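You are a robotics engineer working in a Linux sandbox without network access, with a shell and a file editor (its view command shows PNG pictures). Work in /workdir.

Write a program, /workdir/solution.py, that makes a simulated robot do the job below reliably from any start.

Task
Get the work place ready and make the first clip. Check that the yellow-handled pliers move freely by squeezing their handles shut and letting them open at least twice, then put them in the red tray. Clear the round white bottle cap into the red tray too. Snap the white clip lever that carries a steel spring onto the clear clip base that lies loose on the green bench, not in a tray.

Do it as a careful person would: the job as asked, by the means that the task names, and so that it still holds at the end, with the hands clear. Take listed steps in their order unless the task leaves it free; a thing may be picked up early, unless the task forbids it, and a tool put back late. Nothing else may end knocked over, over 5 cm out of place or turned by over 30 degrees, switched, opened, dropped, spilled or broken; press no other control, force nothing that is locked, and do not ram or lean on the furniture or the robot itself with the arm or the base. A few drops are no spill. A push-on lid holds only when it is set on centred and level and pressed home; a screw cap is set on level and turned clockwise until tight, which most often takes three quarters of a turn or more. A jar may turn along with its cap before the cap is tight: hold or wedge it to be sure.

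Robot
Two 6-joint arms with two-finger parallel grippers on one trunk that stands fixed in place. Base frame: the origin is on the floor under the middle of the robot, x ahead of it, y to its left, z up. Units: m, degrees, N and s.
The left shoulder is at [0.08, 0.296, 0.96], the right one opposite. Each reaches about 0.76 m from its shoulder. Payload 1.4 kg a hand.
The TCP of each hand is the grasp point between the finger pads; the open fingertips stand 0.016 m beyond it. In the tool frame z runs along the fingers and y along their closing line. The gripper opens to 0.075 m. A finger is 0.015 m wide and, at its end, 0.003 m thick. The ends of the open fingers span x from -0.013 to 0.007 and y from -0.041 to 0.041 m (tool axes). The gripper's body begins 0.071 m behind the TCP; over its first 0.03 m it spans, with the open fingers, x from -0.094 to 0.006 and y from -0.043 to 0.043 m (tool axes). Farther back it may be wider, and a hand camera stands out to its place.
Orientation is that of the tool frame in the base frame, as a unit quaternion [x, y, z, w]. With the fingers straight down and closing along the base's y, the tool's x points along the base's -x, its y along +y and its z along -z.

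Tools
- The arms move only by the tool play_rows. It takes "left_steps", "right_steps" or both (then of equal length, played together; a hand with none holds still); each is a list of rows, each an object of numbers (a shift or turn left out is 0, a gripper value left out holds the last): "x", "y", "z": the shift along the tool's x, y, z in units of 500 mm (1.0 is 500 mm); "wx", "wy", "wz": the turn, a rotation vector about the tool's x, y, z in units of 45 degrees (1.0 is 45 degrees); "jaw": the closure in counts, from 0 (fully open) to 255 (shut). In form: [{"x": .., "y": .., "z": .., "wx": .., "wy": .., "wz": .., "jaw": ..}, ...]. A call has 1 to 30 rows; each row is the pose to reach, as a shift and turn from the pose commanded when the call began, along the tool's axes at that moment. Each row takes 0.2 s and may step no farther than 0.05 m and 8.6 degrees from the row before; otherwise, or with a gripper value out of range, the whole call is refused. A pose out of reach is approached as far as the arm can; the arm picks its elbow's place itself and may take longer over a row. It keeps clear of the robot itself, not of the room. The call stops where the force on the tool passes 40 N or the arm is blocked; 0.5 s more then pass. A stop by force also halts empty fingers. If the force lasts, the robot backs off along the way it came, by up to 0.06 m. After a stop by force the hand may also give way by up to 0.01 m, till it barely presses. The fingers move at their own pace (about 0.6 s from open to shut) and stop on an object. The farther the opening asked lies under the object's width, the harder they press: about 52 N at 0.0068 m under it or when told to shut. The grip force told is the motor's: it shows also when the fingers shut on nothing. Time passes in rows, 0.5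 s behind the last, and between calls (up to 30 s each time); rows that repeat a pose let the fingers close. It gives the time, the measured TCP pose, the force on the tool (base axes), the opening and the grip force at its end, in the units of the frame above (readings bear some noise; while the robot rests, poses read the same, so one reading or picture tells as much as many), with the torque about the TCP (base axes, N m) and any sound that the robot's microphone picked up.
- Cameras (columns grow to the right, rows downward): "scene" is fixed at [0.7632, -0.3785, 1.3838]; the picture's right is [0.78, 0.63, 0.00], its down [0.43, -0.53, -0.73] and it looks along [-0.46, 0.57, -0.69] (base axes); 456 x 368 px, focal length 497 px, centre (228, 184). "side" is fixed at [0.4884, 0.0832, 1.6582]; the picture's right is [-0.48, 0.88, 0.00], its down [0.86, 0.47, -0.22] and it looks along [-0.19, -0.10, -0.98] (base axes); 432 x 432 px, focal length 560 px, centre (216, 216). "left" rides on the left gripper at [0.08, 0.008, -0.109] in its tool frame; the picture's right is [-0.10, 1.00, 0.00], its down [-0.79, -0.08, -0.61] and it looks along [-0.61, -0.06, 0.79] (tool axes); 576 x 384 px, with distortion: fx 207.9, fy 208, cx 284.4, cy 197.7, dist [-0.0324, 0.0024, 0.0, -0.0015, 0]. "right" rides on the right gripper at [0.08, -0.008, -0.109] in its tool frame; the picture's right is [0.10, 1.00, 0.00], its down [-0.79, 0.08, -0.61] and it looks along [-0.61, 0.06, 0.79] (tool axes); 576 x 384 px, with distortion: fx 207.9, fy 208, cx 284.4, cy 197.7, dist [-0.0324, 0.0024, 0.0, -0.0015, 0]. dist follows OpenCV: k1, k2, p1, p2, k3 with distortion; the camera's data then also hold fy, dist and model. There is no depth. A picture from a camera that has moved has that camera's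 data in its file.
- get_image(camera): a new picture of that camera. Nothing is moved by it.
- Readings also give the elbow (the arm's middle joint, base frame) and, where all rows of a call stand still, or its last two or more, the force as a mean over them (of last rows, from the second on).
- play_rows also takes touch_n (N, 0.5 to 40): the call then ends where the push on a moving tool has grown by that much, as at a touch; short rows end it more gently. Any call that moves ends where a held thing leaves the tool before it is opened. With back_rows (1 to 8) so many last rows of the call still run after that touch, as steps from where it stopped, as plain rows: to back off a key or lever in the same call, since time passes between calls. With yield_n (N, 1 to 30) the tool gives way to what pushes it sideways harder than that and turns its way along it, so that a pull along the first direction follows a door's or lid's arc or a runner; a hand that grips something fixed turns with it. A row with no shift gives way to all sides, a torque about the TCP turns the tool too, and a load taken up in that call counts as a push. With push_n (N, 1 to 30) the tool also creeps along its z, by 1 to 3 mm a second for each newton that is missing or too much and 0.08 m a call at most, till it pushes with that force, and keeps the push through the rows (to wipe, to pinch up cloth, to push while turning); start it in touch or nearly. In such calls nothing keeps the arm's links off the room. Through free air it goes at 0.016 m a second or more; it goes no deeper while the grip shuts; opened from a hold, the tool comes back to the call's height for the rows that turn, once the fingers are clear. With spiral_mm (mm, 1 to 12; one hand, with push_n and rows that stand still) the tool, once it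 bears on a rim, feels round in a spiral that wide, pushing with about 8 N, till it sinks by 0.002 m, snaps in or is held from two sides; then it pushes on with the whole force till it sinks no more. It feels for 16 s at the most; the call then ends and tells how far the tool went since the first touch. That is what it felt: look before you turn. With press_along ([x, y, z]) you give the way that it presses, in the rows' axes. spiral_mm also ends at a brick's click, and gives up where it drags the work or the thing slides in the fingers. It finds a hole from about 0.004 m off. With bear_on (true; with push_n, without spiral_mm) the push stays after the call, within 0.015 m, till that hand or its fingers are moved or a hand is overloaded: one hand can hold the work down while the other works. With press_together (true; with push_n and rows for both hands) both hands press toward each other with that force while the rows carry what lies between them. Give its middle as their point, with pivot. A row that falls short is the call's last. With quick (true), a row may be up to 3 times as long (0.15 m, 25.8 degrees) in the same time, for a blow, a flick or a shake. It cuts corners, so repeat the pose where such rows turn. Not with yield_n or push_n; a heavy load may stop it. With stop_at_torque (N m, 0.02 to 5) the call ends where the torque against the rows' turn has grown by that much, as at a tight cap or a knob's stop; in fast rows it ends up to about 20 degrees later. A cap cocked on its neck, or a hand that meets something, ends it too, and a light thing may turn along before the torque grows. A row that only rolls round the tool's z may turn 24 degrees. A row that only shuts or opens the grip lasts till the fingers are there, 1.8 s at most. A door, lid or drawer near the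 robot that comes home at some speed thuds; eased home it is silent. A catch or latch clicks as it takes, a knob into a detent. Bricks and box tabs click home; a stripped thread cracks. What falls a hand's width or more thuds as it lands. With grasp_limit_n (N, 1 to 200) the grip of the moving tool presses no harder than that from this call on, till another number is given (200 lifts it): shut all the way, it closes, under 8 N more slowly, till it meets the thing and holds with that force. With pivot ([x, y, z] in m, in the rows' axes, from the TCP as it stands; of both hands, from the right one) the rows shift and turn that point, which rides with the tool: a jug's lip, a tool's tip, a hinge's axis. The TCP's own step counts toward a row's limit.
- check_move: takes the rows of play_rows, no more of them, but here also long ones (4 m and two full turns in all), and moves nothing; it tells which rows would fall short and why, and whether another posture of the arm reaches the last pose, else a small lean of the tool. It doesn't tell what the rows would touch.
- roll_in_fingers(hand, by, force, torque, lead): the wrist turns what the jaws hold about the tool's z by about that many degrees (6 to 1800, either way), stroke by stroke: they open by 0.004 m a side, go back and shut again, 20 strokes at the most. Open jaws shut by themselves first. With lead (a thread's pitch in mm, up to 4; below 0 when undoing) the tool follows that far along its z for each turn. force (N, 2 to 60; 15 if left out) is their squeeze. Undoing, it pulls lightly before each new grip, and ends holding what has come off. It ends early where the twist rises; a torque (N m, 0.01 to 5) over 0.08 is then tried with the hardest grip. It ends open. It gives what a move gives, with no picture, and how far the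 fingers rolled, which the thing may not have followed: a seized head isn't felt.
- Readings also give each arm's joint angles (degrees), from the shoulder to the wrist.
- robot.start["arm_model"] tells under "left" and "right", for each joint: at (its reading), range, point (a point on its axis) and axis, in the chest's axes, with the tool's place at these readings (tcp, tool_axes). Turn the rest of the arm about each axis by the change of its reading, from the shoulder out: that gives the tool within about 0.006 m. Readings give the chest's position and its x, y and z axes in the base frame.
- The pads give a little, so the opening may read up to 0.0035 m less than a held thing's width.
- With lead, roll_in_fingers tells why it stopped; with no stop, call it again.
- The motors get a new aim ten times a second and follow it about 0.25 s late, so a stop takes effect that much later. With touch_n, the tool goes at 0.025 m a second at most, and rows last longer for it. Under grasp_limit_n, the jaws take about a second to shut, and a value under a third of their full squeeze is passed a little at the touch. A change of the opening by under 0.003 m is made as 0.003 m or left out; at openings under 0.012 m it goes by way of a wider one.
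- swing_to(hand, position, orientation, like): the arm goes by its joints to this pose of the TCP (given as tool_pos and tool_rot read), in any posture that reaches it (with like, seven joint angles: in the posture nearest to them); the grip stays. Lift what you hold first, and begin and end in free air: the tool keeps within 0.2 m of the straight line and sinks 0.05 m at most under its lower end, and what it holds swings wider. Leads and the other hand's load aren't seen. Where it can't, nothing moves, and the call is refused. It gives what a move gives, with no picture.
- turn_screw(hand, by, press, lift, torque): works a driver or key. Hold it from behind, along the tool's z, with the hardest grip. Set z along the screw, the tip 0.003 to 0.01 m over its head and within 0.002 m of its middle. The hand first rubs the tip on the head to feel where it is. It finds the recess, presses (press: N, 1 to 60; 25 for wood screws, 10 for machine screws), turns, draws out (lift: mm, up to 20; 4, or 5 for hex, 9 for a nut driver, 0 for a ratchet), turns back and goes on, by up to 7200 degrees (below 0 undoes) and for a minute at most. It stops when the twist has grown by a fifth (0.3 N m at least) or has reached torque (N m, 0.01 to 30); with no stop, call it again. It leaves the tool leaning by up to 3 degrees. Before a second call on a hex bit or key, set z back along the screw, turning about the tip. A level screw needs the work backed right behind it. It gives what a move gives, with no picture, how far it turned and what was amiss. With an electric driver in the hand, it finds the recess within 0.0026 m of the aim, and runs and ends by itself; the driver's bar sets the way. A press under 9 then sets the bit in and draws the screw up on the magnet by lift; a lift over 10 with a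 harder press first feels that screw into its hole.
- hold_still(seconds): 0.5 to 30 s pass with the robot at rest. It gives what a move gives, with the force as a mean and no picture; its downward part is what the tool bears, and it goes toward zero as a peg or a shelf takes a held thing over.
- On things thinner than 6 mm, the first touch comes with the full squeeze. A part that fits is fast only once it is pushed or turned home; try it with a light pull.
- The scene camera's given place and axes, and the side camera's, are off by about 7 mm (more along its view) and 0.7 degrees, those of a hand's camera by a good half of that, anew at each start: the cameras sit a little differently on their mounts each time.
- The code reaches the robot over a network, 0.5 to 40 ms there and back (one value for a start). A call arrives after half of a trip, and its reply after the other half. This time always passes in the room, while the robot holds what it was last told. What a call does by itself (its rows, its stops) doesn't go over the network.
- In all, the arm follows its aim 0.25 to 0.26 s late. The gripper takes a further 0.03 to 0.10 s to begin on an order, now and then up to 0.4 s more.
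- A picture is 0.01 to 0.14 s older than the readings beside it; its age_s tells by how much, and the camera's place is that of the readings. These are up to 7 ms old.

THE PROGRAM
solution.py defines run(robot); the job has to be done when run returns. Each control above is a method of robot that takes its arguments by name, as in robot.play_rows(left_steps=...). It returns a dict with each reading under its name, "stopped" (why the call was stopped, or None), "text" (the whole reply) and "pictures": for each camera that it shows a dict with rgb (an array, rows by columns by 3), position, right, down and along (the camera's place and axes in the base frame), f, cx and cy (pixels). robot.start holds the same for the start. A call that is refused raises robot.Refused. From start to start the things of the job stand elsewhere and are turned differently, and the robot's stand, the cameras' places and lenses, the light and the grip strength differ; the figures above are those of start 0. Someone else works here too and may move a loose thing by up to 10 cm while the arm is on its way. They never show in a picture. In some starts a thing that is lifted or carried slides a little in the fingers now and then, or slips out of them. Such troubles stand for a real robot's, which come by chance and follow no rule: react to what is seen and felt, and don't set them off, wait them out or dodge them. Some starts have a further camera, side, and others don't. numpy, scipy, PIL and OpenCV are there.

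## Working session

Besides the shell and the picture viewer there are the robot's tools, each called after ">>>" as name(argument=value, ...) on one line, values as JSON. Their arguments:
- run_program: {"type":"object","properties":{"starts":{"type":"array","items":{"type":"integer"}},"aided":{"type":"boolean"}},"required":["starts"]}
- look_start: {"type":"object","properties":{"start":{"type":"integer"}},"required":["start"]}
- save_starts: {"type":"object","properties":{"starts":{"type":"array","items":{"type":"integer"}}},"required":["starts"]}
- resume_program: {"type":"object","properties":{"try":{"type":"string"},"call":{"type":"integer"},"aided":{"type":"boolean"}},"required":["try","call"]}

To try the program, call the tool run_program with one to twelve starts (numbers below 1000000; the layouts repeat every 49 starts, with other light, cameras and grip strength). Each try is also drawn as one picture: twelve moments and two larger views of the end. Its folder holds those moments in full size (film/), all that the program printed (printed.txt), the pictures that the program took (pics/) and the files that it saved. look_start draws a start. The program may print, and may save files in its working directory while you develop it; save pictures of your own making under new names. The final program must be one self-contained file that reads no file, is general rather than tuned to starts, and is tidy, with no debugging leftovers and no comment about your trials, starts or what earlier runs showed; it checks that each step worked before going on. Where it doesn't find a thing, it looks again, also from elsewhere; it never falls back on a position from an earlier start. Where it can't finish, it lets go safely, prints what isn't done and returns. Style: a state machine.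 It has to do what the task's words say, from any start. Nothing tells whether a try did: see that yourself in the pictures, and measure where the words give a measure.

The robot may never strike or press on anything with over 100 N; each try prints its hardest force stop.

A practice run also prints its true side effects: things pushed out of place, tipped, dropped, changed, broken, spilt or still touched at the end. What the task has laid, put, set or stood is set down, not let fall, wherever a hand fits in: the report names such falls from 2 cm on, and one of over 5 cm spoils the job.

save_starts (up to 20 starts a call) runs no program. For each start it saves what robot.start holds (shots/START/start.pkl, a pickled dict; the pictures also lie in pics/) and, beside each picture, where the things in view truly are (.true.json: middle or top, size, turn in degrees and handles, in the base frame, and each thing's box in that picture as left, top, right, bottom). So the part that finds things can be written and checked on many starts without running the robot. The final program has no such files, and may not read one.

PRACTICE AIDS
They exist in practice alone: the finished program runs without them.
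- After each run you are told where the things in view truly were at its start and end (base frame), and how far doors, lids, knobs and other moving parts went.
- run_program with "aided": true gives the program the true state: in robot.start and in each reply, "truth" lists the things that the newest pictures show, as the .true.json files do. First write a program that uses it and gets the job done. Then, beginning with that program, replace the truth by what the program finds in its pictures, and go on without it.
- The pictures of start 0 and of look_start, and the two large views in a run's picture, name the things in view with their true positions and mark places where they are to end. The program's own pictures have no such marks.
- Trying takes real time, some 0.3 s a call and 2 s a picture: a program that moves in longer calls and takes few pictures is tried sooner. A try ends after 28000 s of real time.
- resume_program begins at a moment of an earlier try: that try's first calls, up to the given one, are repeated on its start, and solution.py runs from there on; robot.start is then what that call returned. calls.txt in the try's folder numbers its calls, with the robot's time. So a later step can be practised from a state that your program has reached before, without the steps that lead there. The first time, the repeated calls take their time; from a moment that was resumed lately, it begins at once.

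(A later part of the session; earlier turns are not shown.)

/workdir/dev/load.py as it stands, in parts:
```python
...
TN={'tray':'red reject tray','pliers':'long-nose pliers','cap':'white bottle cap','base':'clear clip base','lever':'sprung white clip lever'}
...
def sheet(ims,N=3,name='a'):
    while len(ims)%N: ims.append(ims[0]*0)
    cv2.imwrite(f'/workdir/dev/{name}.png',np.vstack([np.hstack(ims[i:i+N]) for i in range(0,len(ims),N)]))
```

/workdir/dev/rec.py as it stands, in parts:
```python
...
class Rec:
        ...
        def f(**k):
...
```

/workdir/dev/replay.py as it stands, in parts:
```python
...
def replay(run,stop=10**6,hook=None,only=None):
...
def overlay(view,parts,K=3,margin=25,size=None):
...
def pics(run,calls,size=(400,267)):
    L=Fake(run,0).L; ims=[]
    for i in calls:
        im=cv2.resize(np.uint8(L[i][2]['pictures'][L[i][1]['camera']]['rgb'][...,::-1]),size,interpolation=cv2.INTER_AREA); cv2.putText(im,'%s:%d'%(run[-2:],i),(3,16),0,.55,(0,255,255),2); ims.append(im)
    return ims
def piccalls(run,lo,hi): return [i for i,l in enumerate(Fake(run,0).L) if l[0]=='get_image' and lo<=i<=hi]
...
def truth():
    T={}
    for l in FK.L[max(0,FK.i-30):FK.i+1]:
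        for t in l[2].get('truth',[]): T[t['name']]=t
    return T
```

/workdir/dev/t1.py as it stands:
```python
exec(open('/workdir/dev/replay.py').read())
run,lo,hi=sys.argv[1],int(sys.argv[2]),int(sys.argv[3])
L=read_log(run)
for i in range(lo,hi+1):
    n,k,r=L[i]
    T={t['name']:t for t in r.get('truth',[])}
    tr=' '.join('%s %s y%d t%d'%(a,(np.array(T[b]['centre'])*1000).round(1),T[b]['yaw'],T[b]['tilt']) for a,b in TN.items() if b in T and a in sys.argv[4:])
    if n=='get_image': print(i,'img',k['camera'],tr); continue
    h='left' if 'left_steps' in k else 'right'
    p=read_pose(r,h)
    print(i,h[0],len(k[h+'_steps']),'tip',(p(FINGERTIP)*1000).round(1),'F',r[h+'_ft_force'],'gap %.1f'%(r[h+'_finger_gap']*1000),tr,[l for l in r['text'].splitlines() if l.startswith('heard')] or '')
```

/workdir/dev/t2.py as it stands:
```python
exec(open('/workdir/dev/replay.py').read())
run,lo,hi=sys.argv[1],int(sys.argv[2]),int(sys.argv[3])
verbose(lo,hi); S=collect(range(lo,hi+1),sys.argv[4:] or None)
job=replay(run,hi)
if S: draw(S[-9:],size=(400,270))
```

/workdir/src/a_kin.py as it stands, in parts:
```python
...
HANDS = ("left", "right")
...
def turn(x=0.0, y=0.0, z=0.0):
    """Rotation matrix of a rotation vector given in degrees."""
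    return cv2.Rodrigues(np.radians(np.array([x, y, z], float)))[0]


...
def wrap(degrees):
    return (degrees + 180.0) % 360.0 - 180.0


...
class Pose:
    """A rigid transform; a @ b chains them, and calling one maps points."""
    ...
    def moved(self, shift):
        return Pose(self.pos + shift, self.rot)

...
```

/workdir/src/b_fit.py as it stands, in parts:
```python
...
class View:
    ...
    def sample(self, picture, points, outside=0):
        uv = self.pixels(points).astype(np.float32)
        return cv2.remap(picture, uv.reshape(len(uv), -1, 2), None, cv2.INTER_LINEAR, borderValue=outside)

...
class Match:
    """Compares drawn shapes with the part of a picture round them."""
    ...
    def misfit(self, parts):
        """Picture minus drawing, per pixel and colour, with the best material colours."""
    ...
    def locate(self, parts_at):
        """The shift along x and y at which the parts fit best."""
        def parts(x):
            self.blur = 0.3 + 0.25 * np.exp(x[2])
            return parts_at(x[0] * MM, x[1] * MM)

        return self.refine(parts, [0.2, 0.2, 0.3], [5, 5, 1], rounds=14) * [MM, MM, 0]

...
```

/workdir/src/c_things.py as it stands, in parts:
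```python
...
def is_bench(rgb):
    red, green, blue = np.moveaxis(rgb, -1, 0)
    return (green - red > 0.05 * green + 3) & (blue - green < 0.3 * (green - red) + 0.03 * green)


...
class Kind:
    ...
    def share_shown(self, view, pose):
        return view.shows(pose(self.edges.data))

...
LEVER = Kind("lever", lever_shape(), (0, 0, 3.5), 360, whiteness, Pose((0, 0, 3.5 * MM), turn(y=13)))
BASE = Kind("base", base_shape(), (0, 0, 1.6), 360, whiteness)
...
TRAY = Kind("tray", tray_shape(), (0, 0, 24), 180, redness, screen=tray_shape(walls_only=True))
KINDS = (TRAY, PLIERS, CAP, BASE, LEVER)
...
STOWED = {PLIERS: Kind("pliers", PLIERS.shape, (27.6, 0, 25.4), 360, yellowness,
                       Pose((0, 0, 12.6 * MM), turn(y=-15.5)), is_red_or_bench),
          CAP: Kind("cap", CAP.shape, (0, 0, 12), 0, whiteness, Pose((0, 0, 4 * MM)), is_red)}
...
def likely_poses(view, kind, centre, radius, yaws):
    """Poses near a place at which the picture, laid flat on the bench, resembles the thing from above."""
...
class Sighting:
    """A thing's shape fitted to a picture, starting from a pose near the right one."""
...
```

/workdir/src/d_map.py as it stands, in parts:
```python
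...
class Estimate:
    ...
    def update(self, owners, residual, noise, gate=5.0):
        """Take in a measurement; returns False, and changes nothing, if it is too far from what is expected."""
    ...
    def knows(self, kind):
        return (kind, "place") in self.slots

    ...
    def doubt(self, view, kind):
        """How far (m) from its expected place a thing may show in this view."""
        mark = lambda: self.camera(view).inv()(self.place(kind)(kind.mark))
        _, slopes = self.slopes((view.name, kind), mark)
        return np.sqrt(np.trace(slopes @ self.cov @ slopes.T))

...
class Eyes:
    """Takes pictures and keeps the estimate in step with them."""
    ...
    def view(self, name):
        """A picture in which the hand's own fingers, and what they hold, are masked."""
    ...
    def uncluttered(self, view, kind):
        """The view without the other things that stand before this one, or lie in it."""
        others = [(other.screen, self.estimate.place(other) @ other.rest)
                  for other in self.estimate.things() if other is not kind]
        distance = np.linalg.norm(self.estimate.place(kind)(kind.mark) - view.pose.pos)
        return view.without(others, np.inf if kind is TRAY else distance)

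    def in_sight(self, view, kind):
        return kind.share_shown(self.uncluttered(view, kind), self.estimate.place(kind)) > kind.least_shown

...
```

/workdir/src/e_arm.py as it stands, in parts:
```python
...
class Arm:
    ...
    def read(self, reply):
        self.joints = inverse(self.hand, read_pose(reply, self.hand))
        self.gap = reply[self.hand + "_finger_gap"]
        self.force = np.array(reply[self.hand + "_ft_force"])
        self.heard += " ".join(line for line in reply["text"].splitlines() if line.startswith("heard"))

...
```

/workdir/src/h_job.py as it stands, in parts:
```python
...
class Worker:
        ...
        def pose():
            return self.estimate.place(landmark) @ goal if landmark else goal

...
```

```bash
cd /workdir; (SRC=old/src5 python3 dev/t2.py 038_start28 155 168 base; cp dev/a.png dev/b.png) | grep "base\|Setb" | tail -20; python3 - <<'E'
import os; os.environ['SRC']='old/src5'
exec(open('/workdir/dev/replay.py').read())
c=piccalls('038_start28',155,166); print(c)
ims=pics('038_start28',c[:3],(576,384))+pics('038_start35',[94,96],(576,384))+pics('038_start44',[168],(576,384))
sheet(ims,3)
E
```

```text
  [155] fit base like 0.77 shown 1.00 size 22 moved [0.2 0.6 0. ] 0
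  [155] fit base like 0.77 shown 1.00 size 22 moved [ 0.5 -0.3  0.1] 1
  [155]   take base res 0.7 -0.5 0.9 -0.1% 
  [162] fit base like 0.50 shown 1.00 size 26 moved [ 8.1  5.4 -8.3] -2
  [162] fit base like 0.43 shown 1.00 size 24 moved [ 1.   0.6 -0.7] 0
  [162] fit base like 0.44 shown 1.00 size 24 moved [ 2.   0.7 -0.4] 0
  [162] track base failed; shows 1.00 doubt 1.9
Setback in snapping the lever onto the base: the place of the base has changed
  [168] fit base like 0.92 shown 1.00 size 14 moved [ 0.8 -0.4 -3.2] 7
  [168]   take base res 0.0 0.0 -0.0 -1.3% 
[155, 162]
```

View /workdir/dev/a.png

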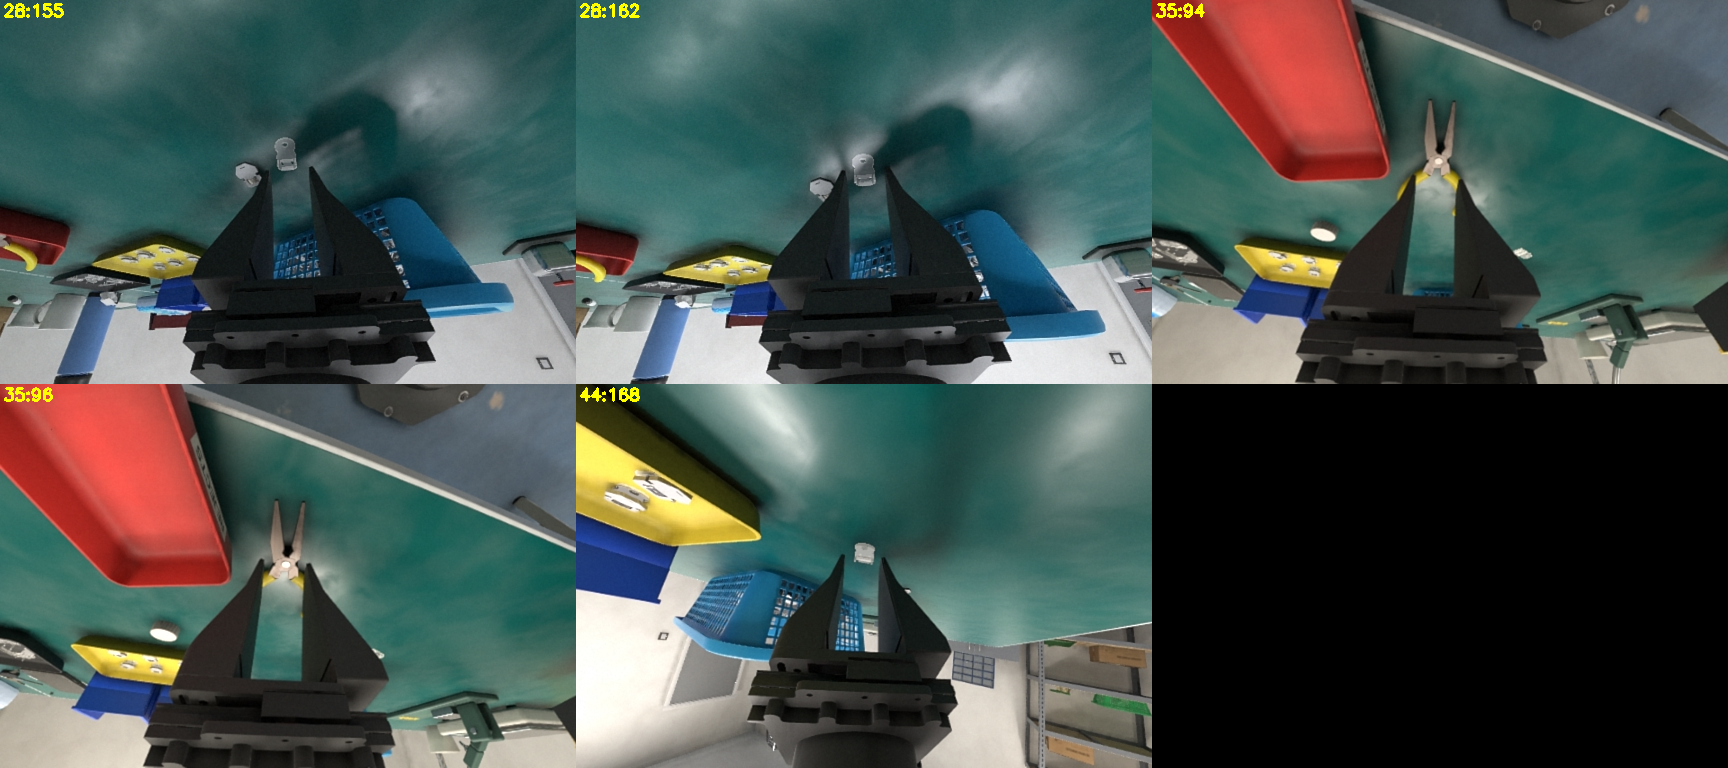

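```bash
cd /workdir; python3 dev/t1.py 038_start30 80 90 pliers;  python3 dev/t1.py 038_start30 116 122 pliers; python3 dev/t1.py 038_start30 146 153 pliers
cat > dev/st1.py <<'E'
import os; os.environ['SRC']='old/src5'
exec(open('/workdir/dev/replay.py').read())
# store hand views near things, with estimates, for offline study
out=[]
tr=Eyes.track
def t(e,view,kind):
    if e.estimate.knows(kind) and kind is not TRAY and view.name in HANDS:
        place=e.estimate.place(kind); T=truth().get(TN[kind.name])
        if T and e.in_sight(view,kind) and np.linalg.norm(place(kind.mark)-view.pose.pos)<.36:
            v=e.uncluttered(view,kind); v.rgb=np.uint8(v.rgb)
            rec=dict(run=RUN,i=FK.i,view=v,kind=(kind.name,kind in KINDS),place=place,rad=0.006+2.5*e.estimate.doubt(view,kind),T=T)
            r=tr(e,view,kind); rec['ok']=r; out.append(rec); return r
    return tr(e,view,kind)
Eyes.track=t
import io,contextlib
for RUN,stop in [a.split(':') for a in sys.argv[2:]]:
    RUN='038_start'+RUN
    with contextlib.redirect_stdout(io.StringIO()): replay(RUN,int(stop))
    print(RUN,FK.i,len(out),flush=True)
seen={}
for r in out:
    v=r['view']; k=(r['run'],r['i'])
    if k in seen: v.rgb=seen[k]
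    seen[k]=v.rgb
pickle.dump(out,open(sys.argv[1],'wb'))
E
(timeout 560 python3 dev/st1.py /tmp/s1.pkl 28:210 35:270 44:280 45:170 & timeout 560 python3 dev/st1.py /tmp/s2.pkl 18:230 20:290 31:230 30:380; wait)
```

```text
80 r 1 tip [400.  -93.7 750.7] F [1.2, 1.0, -2.2] gap 27.8 pliers [416. -90. 755.] y57 t0 
81 r 1 tip [398.6 -95.5 751.3] F [5.2, 5.1, -2.5] gap 27.8 pliers [416. -90. 755.] y57 t0 
82 img right pliers [416. -90. 755.] y57 t0
83 r 5 tip [397.9 -96.3 751.6] F [1.9, 3.1, -0.6] gap 18.7 pliers [416. -89. 755.] y60 t0 
84 r 2 tip [397.2 -96.6 751.9] F [0.3, 0.4, 0.2] gap 16.5 pliers [415. -88. 755.] y65 t0 ['heard: click, thud']
85 r 4 tip [395.3 -97.6 767.8] F [-0.6, 0.0, -3.0] gap 16.5 pliers [413. -89. 771.] y65 t0 
86 r 12 tip [ 468.6 -151.1  791. ] F [0.1, -0.8, -0.2] gap 1.0 pliers [ 459. -130.  755.] y70 t0 
87 r 5 tip [ 468.8 -151.5  890.2] F [-6.0, -2.4, -2.9] gap 1.0 pliers [ 459. -130.  755.] y70 t0 
88 r 12 tip [ 356.  -299.5 1128.8] F [0.9, 1.0, 2.3] gap 1.0 pliers [ 459. -130.  755.] y70 t0 
89 l 1 tip [ 351.6  298.7 1124.8] F [0.4, 0.4, 2.6] gap 75.0 pliers [ 459. -130.  755.] y70 t0 
90 l 10 tip [427.5  91.8 881.5] F [-4.8, 3.0, -1.2] gap 75.0 pliers [ 459. -130.  755.] y70 t0 
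116 img right pliers [ 459. -130.  755.] y70 t0
117 r 5 tip [ 444.4 -139.7  751.3] F [-0.6, 0.4, 0.8] gap 19.2 pliers [ 460. -130.  755.] y71 t0 
118 r 2 tip [ 444.8 -139.8  751.3] F [0.0, 0.9, 0.3] gap 16.5 pliers [ 459. -128.  755.] y79 t0 ['heard: click, thud']
119 r 4 tip [ 442.9 -139.7  766. ] F [0.9, -0.5, -4.2] gap 16.5 pliers [ 458. -129.  769.] y79 t0 
120 r 10 tip [ 454.4 -147.3  800. ] F [2.0, 1.5, 0.8] gap 0.0 pliers [ 451. -141.  755.] y63 t0 
121 r 5 tip [ 451.2 -149.3  885.5] F [-0.6, -0.3, -2.9] gap 0.0 pliers [ 451. -141.  755.] y63 t0 
122 r 11 tip [ 353.8 -302.2 1126.9] F [2.8, 1.5, 4.4] gap 0.0 pliers [ 451. -141.  755.] y63 t0 
146 img right pliers [ 451. -141.  755.] y63 t0
147 r 5 tip [ 434.5 -151.3  749.8] F [0.8, 0.8, 0.1] gap 19.5 pliers [ 453. -142.  755.] y62 t0 
148 r 2 tip [ 434.1 -151.6  749.8] F [0.5, -0.1, 0.1] gap 16.3 pliers [ 453. -138.  755.] y71 t0 ['heard: click, thud']
149 r 4 tip [ 431.6 -151.9  764.8] F [-1.8, 0.3, -3.0] gap 16.3 pliers [ 451. -139.  769.] y71 t1 
150 r 11 tip [ 513.3 -200.9  805.5] F [-2.2, -0.3, -1.5] gap 16.3 pliers [ 521. -183.  815.] y99 t13 
151 img right pliers [ 521. -183.  815.] y99 t13
152 r 1 tip [ 512.  -199.8  785.6] F [-8.0, -1.8, 0.2] gap 16.3 pliers [ 520. -183.  795.] y99 t13 
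153 r 1 tip [ 514.8 -201.4  786.4] F [1.5, 1.5, -3.5] gap 16.3 pliers [ 522. -183.  795.] y99 t13 
038_start18 230 63
038_start28 210 79
038_start20 290 160
038_start35 270 162
038_start31 230 235
038_start44 280 238
038_start45 170 285
038_start30 380 322
```

```bash
cd /workdir; cat > dev/st2.py <<'E'
exec(open('/workdir/dev/load.py').read())
R=pickle.load(open(sys.argv[1],'rb'))
rng=np.random.default_rng(0)
KK={(k.name,True):k for k in KINDS}; KK.update({(k.name,False):k for k in STOWED.values()})
res=[]
def best(v,kind,place,rad):
    poses = likely_poses(v, kind, place(kind.mark), rad, place.yaw + np.array([-10, 0, 10] if kind.period else [0]))
    poses = poses[:2 if kind.tint is whiteness else 1] + [place]
    return [Sighting(v,kind,p) for p in poses]
ol=Match.likeness
def lk(s,parts,tint):
    r=ol(s,parts,tint); Q[0]=s.quality; return r
Match.likeness=lk; Q=[0]
oi=Sighting.__init__
def ni(s,*a): oi(s,*a); s.q=Q[0]
Sighting.__init__=ni
for r in R:
    v=r['view']; v.rgb=np.float32(v.rgb); kind=KK[r['kind']]; place=r['place']; T=r['T']
    c=place({'pliers':[.0165,-.011,0]}.get(kind.name,[0,0,0])); off=np.linalg.norm((c-T['centre'])[:2])*1000
    F=best(v,kind,place,r['rad']); f=max(F,key=lambda f:f.likeness)
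    d=dict(run=r['run'][9:],i=r['i'],k=r['kind'],ok=r['ok'],off=off,like=f.likeness,q=f.q,size=f.size,shown=f.shown,l0=F[-1].likeness,q0=F[-1].q,dyaw=wrap(f.pose.yaw-T['yaw']))
    if kind in (BASE,LEVER) and f.likeness>.6:
        g=Sighting(v,kind,f.pose@Pose(rot=turn(z=180))); d.update(fl=g.likeness,fq=g.q)
    res.append(d); v.rgb=np.uint8(v.rgb)
pickle.dump(res,open(sys.argv[1]+'.res','wb'))
E
python3 dev/st2.py /tmp/s1.pkl & python3 dev/st2.py /tmp/s2.pkl; wait; python3 - <<'E'
import pickle,numpy as np
R=pickle.load(open('/tmp/s1.pkl.res','rb'))+pickle.load(open('/tmp/s2.pkl.res','rb'))
print('absent'); 
for d in R:
    if d['off']>25 and d['k'][1]: print(d['run'],d['i'],d['k'][0],'off %.0f like %.2f q %.2f l0 %.2f q0 %.2f size %.0f shown %.2f'%tuple(d[k] for k in('off','like','q','l0','q0','size','shown')),d['ok'])
print('present, failed')
for d in R:
    if d['off']<=25 and not d['ok']: print(d['run'],d['i'],d['k'],'off %.0f like %.2f q %.2f l0 %.2f q0 %.2f size %.0f shown %.2f'%tuple(d[k] for k in('off','like','q','l0','q0','size','shown')))
for name in ('base','lever'):
  print(name)
  for lo,hi in ((0,10),(10,13),(13,16),(16,20),(20,40)):
    S=[d for d in R if d['k'][0]==name and 'fl' in d and lo<=d['size']<hi and d['shown']>.9]
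    sg=np.array([1 if abs(d['dyaw'])<90 else -1 for d in S])
    if not len(S): continue
    a=sg*np.array([d['like']-d['fl'] for d in S]); b=sg*np.log(np.array([(1-d['fq'])/(1-d['q']) for d in S]))
    print(lo,hi,len(S),'like diff',np.percentile(a,[0,10,50]).round(3),'wrong',(a<0).sum(),'| log misfit ratio',np.percentile(b,[0,10,50]).round(2),'wrong',(b<0).sum())
E
```

```text
absent
45 122 cap off 56 like 0.37 q 0.97 l0 0.21 q0 0.78 size 13 shown 0.95 False
45 133 base off 66 like -0.14 q 0.97 l0 -0.14 q0 0.97 size 18 shown 1.00 False
18 57 pliers off 68 like -0.04 q -0.39 l0 -0.04 q0 -0.39 size 75 shown 0.40 False
20 24 pliers off 65 like -0.10 q -4.28 l0 -0.10 q0 -4.28 size 101 shown 1.00 False
31 84 cap off 58 like 0.76 q 0.99 l0 0.61 q0 0.97 size 16 shown 1.00 False
30 25 pliers off 58 like -0.05 q -0.46 l0 -0.05 q0 -0.46 size 91 shown 0.86 False
30 220 cap off 97 like 0.62 q 0.98 l0 -0.06 q0 0.30 size 12 shown 1.00 False
30 254 cap off 98 like 0.63 q 0.98 l0 -0.08 q0 0.25 size 12 shown 1.00 False
present, failed
28 162 ('base', True) off 4 like 0.50 q 0.80 l0 0.44 q0 0.71 size 26 shown 1.00
28 181 ('base', True) off 4 like 0.51 q 0.77 l0 0.42 q0 0.75 size 26 shown 1.00
28 200 ('base', True) off 4 like 0.52 q 0.79 l0 0.47 q0 0.78 size 25 shown 1.00
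35 96 ('pliers', True) off 9 like 0.51 q 0.51 l0 0.51 q0 0.51 size 87 shown 0.38
35 112 ('pliers', True) off 9 like 0.49 q 0.49 l0 0.49 q0 0.49 size 87 shown 0.37
35 128 ('pliers', True) off 8 like 0.52 q 0.52 l0 0.52 q0 0.52 size 87 shown 0.37
35 144 ('pliers', True) off 8 like 0.48 q 0.48 l0 0.48 q0 0.48 size 88 shown 0.37
35 160 ('pliers', True) off 8 like 0.58 q 0.58 l0 0.58 q0 0.58 size 88 shown 0.37
35 176 ('pliers', True) off 8 like 0.49 q 0.49 l0 0.49 q0 0.49 size 88 shown 0.37
35 192 ('pliers', True) off 7 like 0.55 q 0.55 l0 0.55 q0 0.55 size 87 shown 0.39
31 159 ('pliers', False) off 10 like 0.46 q 0.64 l0 0.46 q0 0.64 size 46 shown 0.60
30 182 ('cap', True) off 3 like 0.61 q 0.74 l0 0.61 q0 0.74 size 20 shown 0.72
base
10 13 32 like diff [0.025 0.031 0.082] wrong 0 | log misfit ratio [0.45 0.62 0.98] wrong 0
13 16 38 like diff [0.016 0.057 0.094] wrong 0 | log misfit ratio [0.23 0.8  1.53] wrong 0
16 20 18 like diff [0.032 0.039 0.137] wrong 0 | log misfit ratio [0.63 0.81 1.4 ] wrong 0
20 40 43 like diff [-0.011  0.038  0.154] wrong 1 | log misfit ratio [0.21 0.53 1.25] wrong 0
lever
0 10 28 like diff [0.086 0.102 0.206] wrong 0 | log misfit ratio [1.19 1.33 2.06] wrong 0
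10 13 51 like diff [0.056 0.072 0.169] wrong 0 | log misfit ratio [0.85 1.5  1.93] wrong 0
13 16 17 like diff [0.108 0.179 0.24 ] wrong 0 | log misfit ratio [1.37 1.87 2.33] wrong 0
16 20 27 like diff [0.043 0.052 0.095] wrong 0 | log misfit ratio [0.32 0.88 1.4 ] wrong 0
```

```bash
cd /workdir; cat > dev/st3.py <<'E'
exec(open('/workdir/dev/replay.py').read())
R=pickle.load(open('/tmp/s1.pkl','rb'))+pickle.load(open('/tmp/s2.pkl','rb'))
KK={(k.name,True):k for k in KINDS}; KK.update({(k.name,False):k for k in STOWED.values()})
ims=[]
for run,i,name in (('45',133,'base'),('45',122,'cap'),('31',84,'cap'),('30',220,'cap'),('30',182,'cap'),('28',162,'base')):
    r=[r for r in R if r['run'][9:]==run and r['i']==i and r['kind'][0]==name][0]
    v=r['view']; v.rgb=np.float32(v.rgb); k=KK[r['kind']]
    im=overlay(v,k.parts(r['place']),margin=45,size=(400,300)); cv2.putText(im,'%s:%d'%(run,i),(3,16),0,.55,(0,255,255),2); ims.append(im)
sheet(ims,3)
E
python3 dev/st3.py
```

```text
(no output)
```

View /workdir/dev/a.png

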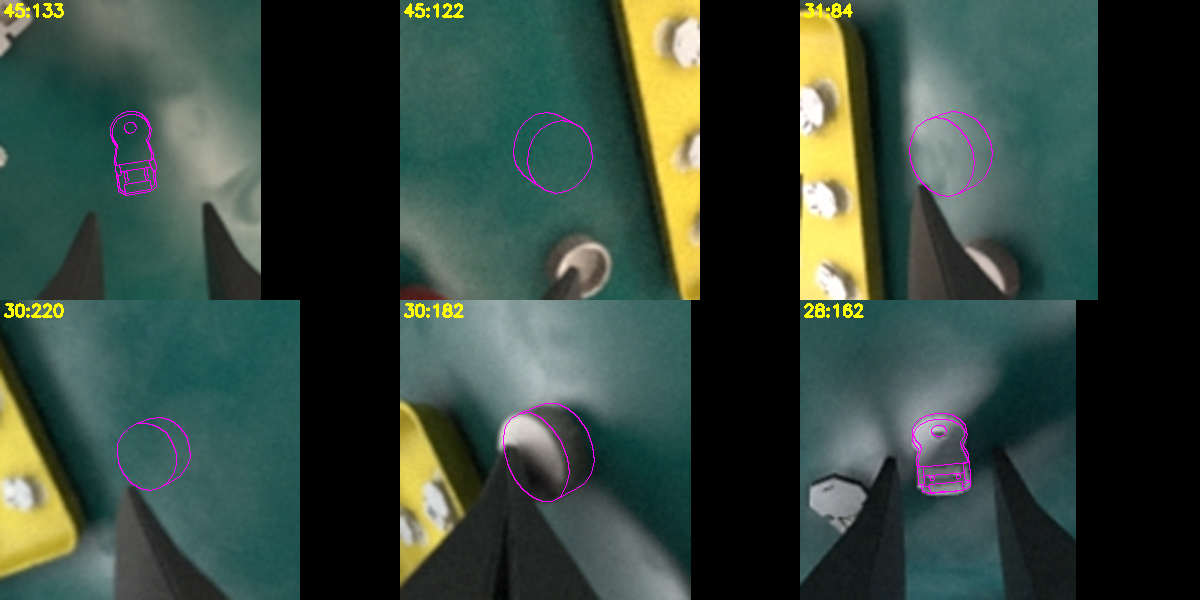

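```bash
cd /workdir; cat > dev/st4.py <<'E'
exec(open('/workdir/dev/replay.py').read())
R=pickle.load(open('/tmp/s1.pkl','rb'))
r=[r for r in R if r['run'][9:]=='45' and r['i']==133 and r['kind'][0]=='base'][0]
v=r['view']; v.rgb=np.float32(v.rgb); place=r['place']
m=Match(v,BASE.parts(place),margin=9)
print(len(m.used),np.abs(m.seen-m.background).mean(),np.abs(m.misfit(BASE.parts(place))).mean(),m.colours)
sh=m.locate(lambda x,y:BASE.parts(place.moved((x,y,0)))); print(sh,m.quality,len(m.used),np.abs(m.seen-m.background).mean(),np.abs(m.misfit(BASE.parts(place.moved(sh)))).mean())
print(np.percentile(np.abs(m.seen-m.background),[50,90,99,100]))
E
python3 dev/st4.py
```

```text
829 7.0221686 2.773806985284815 [[40.91 81.61 71.74]
 [38.42 78.9  68.92]
 [41.4  81.35 71.49]
 [44.63 82.15 72.98]
 [50.36 42.37 37.28]
 [85.81 35.58 32.81]]
[0. 0. 0.] 0.9681821893735265 869 9.536822 2.0021044603803118
[ 4.48 27.76 50.5  59.31]
```

```bash
cd /workdir; cat >> dev/st4.py <<'E'
a=np.zeros(m.rgb.shape).reshape(-1,3); b=a.copy(); a[m.used]=m.seen; b[m.used]=m.background
im=np.hstack([m.rgb,a.reshape(m.rgb.shape),b.reshape(m.rgb.shape)]); cv2.imwrite('dev/a.png',cv2.resize(np.uint8(np.clip(im[...,::-1]*1.3,0,255)),None,fx=6,fy=6,interpolation=0))
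E
python3 dev/st4.py >/dev/null
```

```text
(no output)
```

View /workdir/dev/a.png

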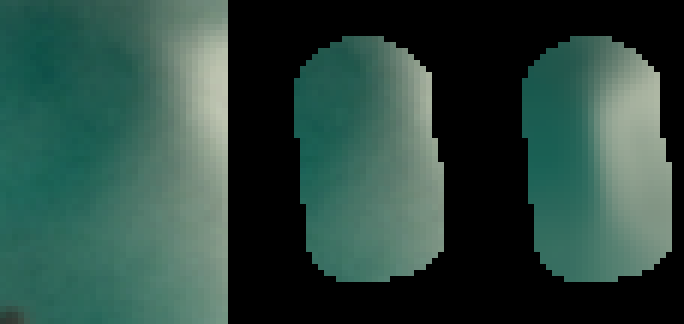

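```bash
cd /workdir; cat > dev/st5.py <<'E'
exec(open('/workdir/dev/load.py').read())
R=pickle.load(open(sys.argv[1],'rb'))
rng=np.random.default_rng(0)
KK={(k.name,True):k for k in KINDS}; KK.update({(k.name,False):k for k in STOWED.values()})
res=[]
def best(v,kind,place,rad):
    poses = likely_poses(v, kind, place(kind.mark), rad, place.yaw + np.array([-10, 0, 10] if kind.period else [0]))
    poses = poses[:2 if kind.tint is whiteness else 1] + [place]
    return [Sighting(v,kind,p) for p in poses]
def hp(m,vals,sig):
    rows,cols=m.rgb.shape[:2]; vals=vals.reshape(len(m.used),-1)
    im=np.zeros((rows*cols,vals.shape[1]+1),np.float32); im[m.used]=np.c_[vals,np.ones(len(vals))]
    b=cv2.GaussianBlur(im.reshape(rows,cols,-1),(0,0),sig).reshape(rows*cols,-1)[m.used]
    return vals-b[:,:-1]/b[:,-1:]
ol=Match.likeness
def lk(s,parts,tint):
    r=ol(s,parts,tint); o=Q[0]={}
    if len(s.used)<12: return r
    cover,seen=s.cover(parts)[s.used],tint(s.seen)
    s.weight=np.ones(len(s.used)); mis=s.misfit(parts)
    for sig in (2,4):
        c=hp(s,np.c_[cover[:,0],cover[:,1:].sum(1)],sig); t=hp(s,seen,sig)[:,0]
        lv=np.linalg.lstsq(c,t,rcond=None)[0]; lv[1]=np.clip(lv[1],0,lv[0]); d=c@lv
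        o['l%d'%sig]=np.sign(lv[0])*(d*t).mean()/np.sqrt(((d*d).mean()+1e-3)*((t*t).mean()+(12 if sig==2 else 25)))
        o['s%d'%sig]=1-((hp(s,mis,sig)**2).mean()+9)/((hp(s,s.seen,sig)**2).mean()+9)
        c=hp(s,cover,sig); t=hp(s,s.seen,sig); e=t-c@np.linalg.lstsq(c,t,rcond=None)[0]
        o['e%d'%sig]=1-((e**2).mean()+9)/((t**2).mean()+9)
    return r
Match.likeness=lk; Q=[0]
oi=Sighting.__init__
def ni(s,*a): oi(s,*a); s.o=dict(Q[0],like=s.likeness)
Sighting.__init__=ni
for r in R:
    v=r['view']; v.rgb=np.float32(v.rgb); kind=KK[r['kind']]; place=r['place']; T=r['T']
    c=place({'pliers':[.0165,-.011,0]}.get(kind.name,[0,0,0])); off=np.linalg.norm((c-T['centre'])[:2])*1000
    cases=[(place,off<25)]
    if kind in KINDS:
      for n in range(20):
        p=place.moved(rng.uniform(.045,.09)*turn(z=rng.uniform(0,360))[:,0])
        if kind.share_shown(v,p)>.8 and is_bench(v.sample(v.rgb,p(kind.outline))).mean()>.3: cases.append((p,False)); break
    for p,present in cases:
        F=[f for f in best(v,kind,p,min(r['rad'],.015)) if len(f.o)>1]
        if F: res.append(dict(run=r['run'][9:],i=r['i'],k=r['kind'],present=present,size=F[-1].size,shown=F[-1].shown,o={k:max(f.o[k] for f in F) for k in F[0].o}))
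    v.rgb=np.uint8(v.rgb)
pickle.dump(res,open(sys.argv[1]+'.res','wb'))
E
python3 dev/st5.py /tmp/s1.pkl & python3 dev/st5.py /tmp/s2.pkl; wait; cat > dev/st6.py <<'E'
import pickle,numpy as np
np.set_printoptions(precision=2,suppress=True,linewidth=200)
R=pickle.load(open('/tmp/s1.pkl.res','rb'))+pickle.load(open('/tmp/s2.pkl.res','rb'))
for k in sorted({d['k'] for d in R}):
    P=[d for d in R if d['k']==k and d['present']]; A=[d for d in R if d['k']==k and not d['present']]
    print(k,len(P),len(A))
    for m in P[0]['o']:
        print('   %5s present low'%m,np.sort([d['o'][m] for d in P])[[0,1,2,len(P)//10,len(P)//2]],'absent high',np.sort([d['o'][m] for d in A])[::-1][[0,1,2,len(A)//10,len(A)//2]] if len(A)>3 else '')
E
python3 dev/st6.py
```

```text
('base', True) 139 141
      l2 present low [0.46 0.55 0.59 0.74 0.84] absent high [0.52 0.48 0.45 0.18 0.01]
      s2 present low [0.25 0.34 0.38 0.56 0.78] absent high [0.65 0.56 0.56 0.25 0.03]
      e2 present low [0.26 0.39 0.4  0.57 0.78] absent high [0.36 0.34 0.31 0.09 0.01]
      l4 present low [0.64 0.68 0.7  0.82 0.91] absent high [0.68 0.6  0.58 0.31 0.02]
      s4 present low [0.44 0.51 0.56 0.78 0.89] absent high [0.86 0.84 0.81 0.62 0.19]
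      e4 present low [0.45 0.57 0.62 0.76 0.88] absent high [0.54 0.53 0.46 0.22 0.04]
    like present low [0.5  0.51 0.52 0.81 0.93] absent high [0.74 0.68 0.63 0.3  0.02]
('cap', False) 7 0
      l2 present low [0.94 0.94 0.95 0.94 0.95] absent high 
      s2 present low [0.86 0.87 0.88 0.86 0.9 ] absent high 
      e2 present low [0.86 0.88 0.88 0.86 0.9 ] absent high 
      l4 present low [0.97 0.97 0.98 0.97 0.98] absent high 
      s4 present low [0.93 0.94 0.95 0.93 0.96] absent high 
      e4 present low [0.93 0.94 0.95 0.93 0.96] absent high 
    like present low [0.98 0.98 0.99 0.98 0.99] absent high 
('cap', True) 118 126
      l2 present low [0.63 0.65 0.67 0.79 0.92] absent high [0.49 0.43 0.42 0.18 0.  ]
      s2 present low [0.42 0.45 0.52 0.67 0.89] absent high [0.55 0.55 0.54 0.39 0.03]
      e2 present low [0.41 0.43 0.44 0.62 0.88] absent high [0.25 0.24 0.19 0.09 0.01]
      l4 present low [0.65 0.66 0.69 0.85 0.95] absent high [ 0.62  0.6   0.6   0.28 -0.  ]
      s4 present low [0.61 0.62 0.64 0.79 0.95] absent high [0.82 0.79 0.79 0.66 0.19]
      e4 present low [0.44 0.46 0.47 0.72 0.92] absent high [0.41 0.41 0.4  0.22 0.03]
    like present low [0.61 0.68 0.71 0.87 0.96] absent high [0.8  0.76 0.76 0.43 0.01]
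('lever', True) 140 140
      l2 present low [0.64 0.68 0.72 0.79 0.91] absent high [0.62 0.39 0.39 0.23 0.  ]
      s2 present low [0.56 0.59 0.6  0.74 0.84] absent high [0.54 0.52 0.5  0.26 0.05]
      e2 present low [0.44 0.53 0.56 0.67 0.83] absent high [0.37 0.28 0.28 0.08 0.01]
      l4 present low [0.75 0.78 0.79 0.83 0.95] absent high [0.7  0.6  0.55 0.37 0.01]
      s4 present low [0.67 0.69 0.75 0.84 0.92] absent high [0.86 0.8  0.8  0.65 0.24]
      e4 present low [0.54 0.61 0.63 0.71 0.9 ] absent high [0.5  0.45 0.42 0.2  0.05]
    like present low [0.78 0.78 0.79 0.85 0.96] absent high [0.57 0.54 0.53 0.28 0.02]
('pliers', False) 31 0
      l2 present low [0.35 0.38 0.39 0.43 0.59] absent high 
      s2 present low [0.11 0.11 0.12 0.12 0.23] absent high 
      e2 present low [0.05 0.06 0.06 0.06 0.14] absent high 
      l4 present low [0.42 0.51 0.56 0.57 0.76] absent high 
      s4 present low [0.29 0.29 0.33 0.33 0.48] absent high 
      e4 present low [0.11 0.14 0.17 0.18 0.31] absent high 
    like present low [0.46 0.68 0.69 0.75 0.87] absent high 
('pliers', True) 164 170
      l2 present low [-0.35 -0.32  0.32  0.43  0.62] absent high [ 0.24  0.23  0.21  0.04 -0.01]
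      s2 present low [0.1  0.11 0.12 0.24 0.38] absent high [0.34 0.34 0.31 0.22 0.03]
      e2 present low [0.09 0.1  0.11 0.19 0.34] absent high [0.08 0.07 0.06 0.03 0.  ]
      l4 present low [-0.47 -0.38  0.51  0.58  0.8 ] absent high [ 0.31  0.3   0.29  0.09 -0.01]
      s4 present low [0.22 0.23 0.23 0.47 0.62] absent high [0.69 0.68 0.61 0.52 0.13]
      e4 present low [0.18 0.2  0.21 0.4  0.59] absent high [0.23 0.16 0.13 0.07 0.01]
    like present low [-0.32 -0.2   0.48  0.82  0.89] absent high [ 0.38  0.34  0.31  0.17 -0.  ]
```

```bash
cd /workdir; cat dev/plan2.py; cat dev/sub.py; cat dev/why.py
```

```text
exec(open('/workdir/dev/load.py').read())
exec("""
def _opt(o):
    if not o.hand: return 'none'
    r=o.grasp.tool.rot; return '%s %.1f f%.0f l%.0f b%.0f'%(o.hand[0],o.ease,heading(r[:,0]),np.degrees(np.arcsin(-r[2,0])),np.degrees(np.arcsin(r[2,1])))
""")
class R:
    class Refused(Exception): pass
def setup(i):
    rb=R(); rb.start=shot(i); job=Job(rb); E=job.estimate
    P=true_poses(shot_things(i))
    for k in KINDS: E.expect(k,P[k.name])
    solid,er,lev=pickle.load(open('/workdir/dev/room_%s.pkl'%('037_start14' if i in(14,44) else '037_start8'),'rb'))
    d=(P['lever'].pos-lev); room=Room.__new__(Room); room.estimate=E
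    room.points=np.float32(GRID_CORNER + CELL * np.moveaxis(np.indices(GRID_SIZE), 0, -1))
    room.solid=cKDTree(solid+d); room.elbow_room=ndimage.shift(er,np.round(d[:2]/CELL),order=0)
    job.room=room; job.planner=Planner(E,room); return job
class Done(Exception): pass
def evaluate(i):
    job=setup(i); E=job.estimate; out=[]
    class A: load=None
    def take(kind,o,**k):
        out.append('%s[%s]'%(kind.name[:3],_opt(o))); E.forget(kind); a=job.arms[o.hand]; a.o=o
        if o.grasp is LEVER_GRASP or getattr(o.grasp,'seat',0):
            out.append('seat[%s]'%_opt(job.planner.best_at(BASE,E.place(BASE),[Option(PLENTY,o.hand,SEAT_GRASP)]))); raise Done
        return a
    def reach(kind,o,**k): out.append('sq[%s]'%_opt(o)); raise Done
    def set_down(arm,goal,opening,form,landmark=None):
        p=E.place(landmark)@goal if landmark else goal
        if form in STOWED.values(): out.append('>tray')
        else: out.append('>%d,%d'%tuple(p.pos[:2]*1000))
        E.expect(form,p)
    job.slide=lambda k,o:(out.append('SLIDE %s[%s]>%d,%d'%(k.name,_opt(o),*o.goal.pos[:2]*1000)),E.expect(k,o.goal))
    job.take,job.reach,job.set_down=take,reach,set_down; job.confirm=lambda *a:None
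    for st in list(State)[1:5]:
        try: job.machine[st][0]()
        except Done: pass
        except Setback as e: out.append('FAIL(%s)'%e)
    return job,out
if __name__=='__main__':
    for i in (map(int,sys.argv[1:]) if sys.argv[1:] else range(49)):
        t=time.time(); print(i,' '.join(evaluate(i)[1]),'%.0fs'%(time.time()-t),flush=True)
def sub(f,a,b):
    f='/workdir/'+f; s=open(f).read(); assert s.count(a)==1,(f,a,s.count(a)); open(f,'w').write(s.replace(a,b))
__name__='x'; exec(open('/workdir/dev/plan2.py').read())
def why(job,kind,options,pose,n=6,gap=None):
    E=job.estimate; rows=[]
    for o in options:
        tool=pose@o.grasp.tool; q=E.joints_for(o.hand,tool); th,ot=job.room.clearance(tool(hand_points(gap or o.grasp.opening)),[kind])
        f=[joint_room(q,o.grasp.least_elbow),3*th/MM-4,ot/MM-6,(tool(BODY_WIRE)[:,2].min()-BENCH_Z)/MM-8]
        rows.append((min(f)-o.grasp.cost,o,f,q))
    for e,o,f,q in sorted(rows,key=lambda r:-r[0])[:n]: print('   ',_opt(o._replace(ease=e)),np.round(f,1),q.round())
```

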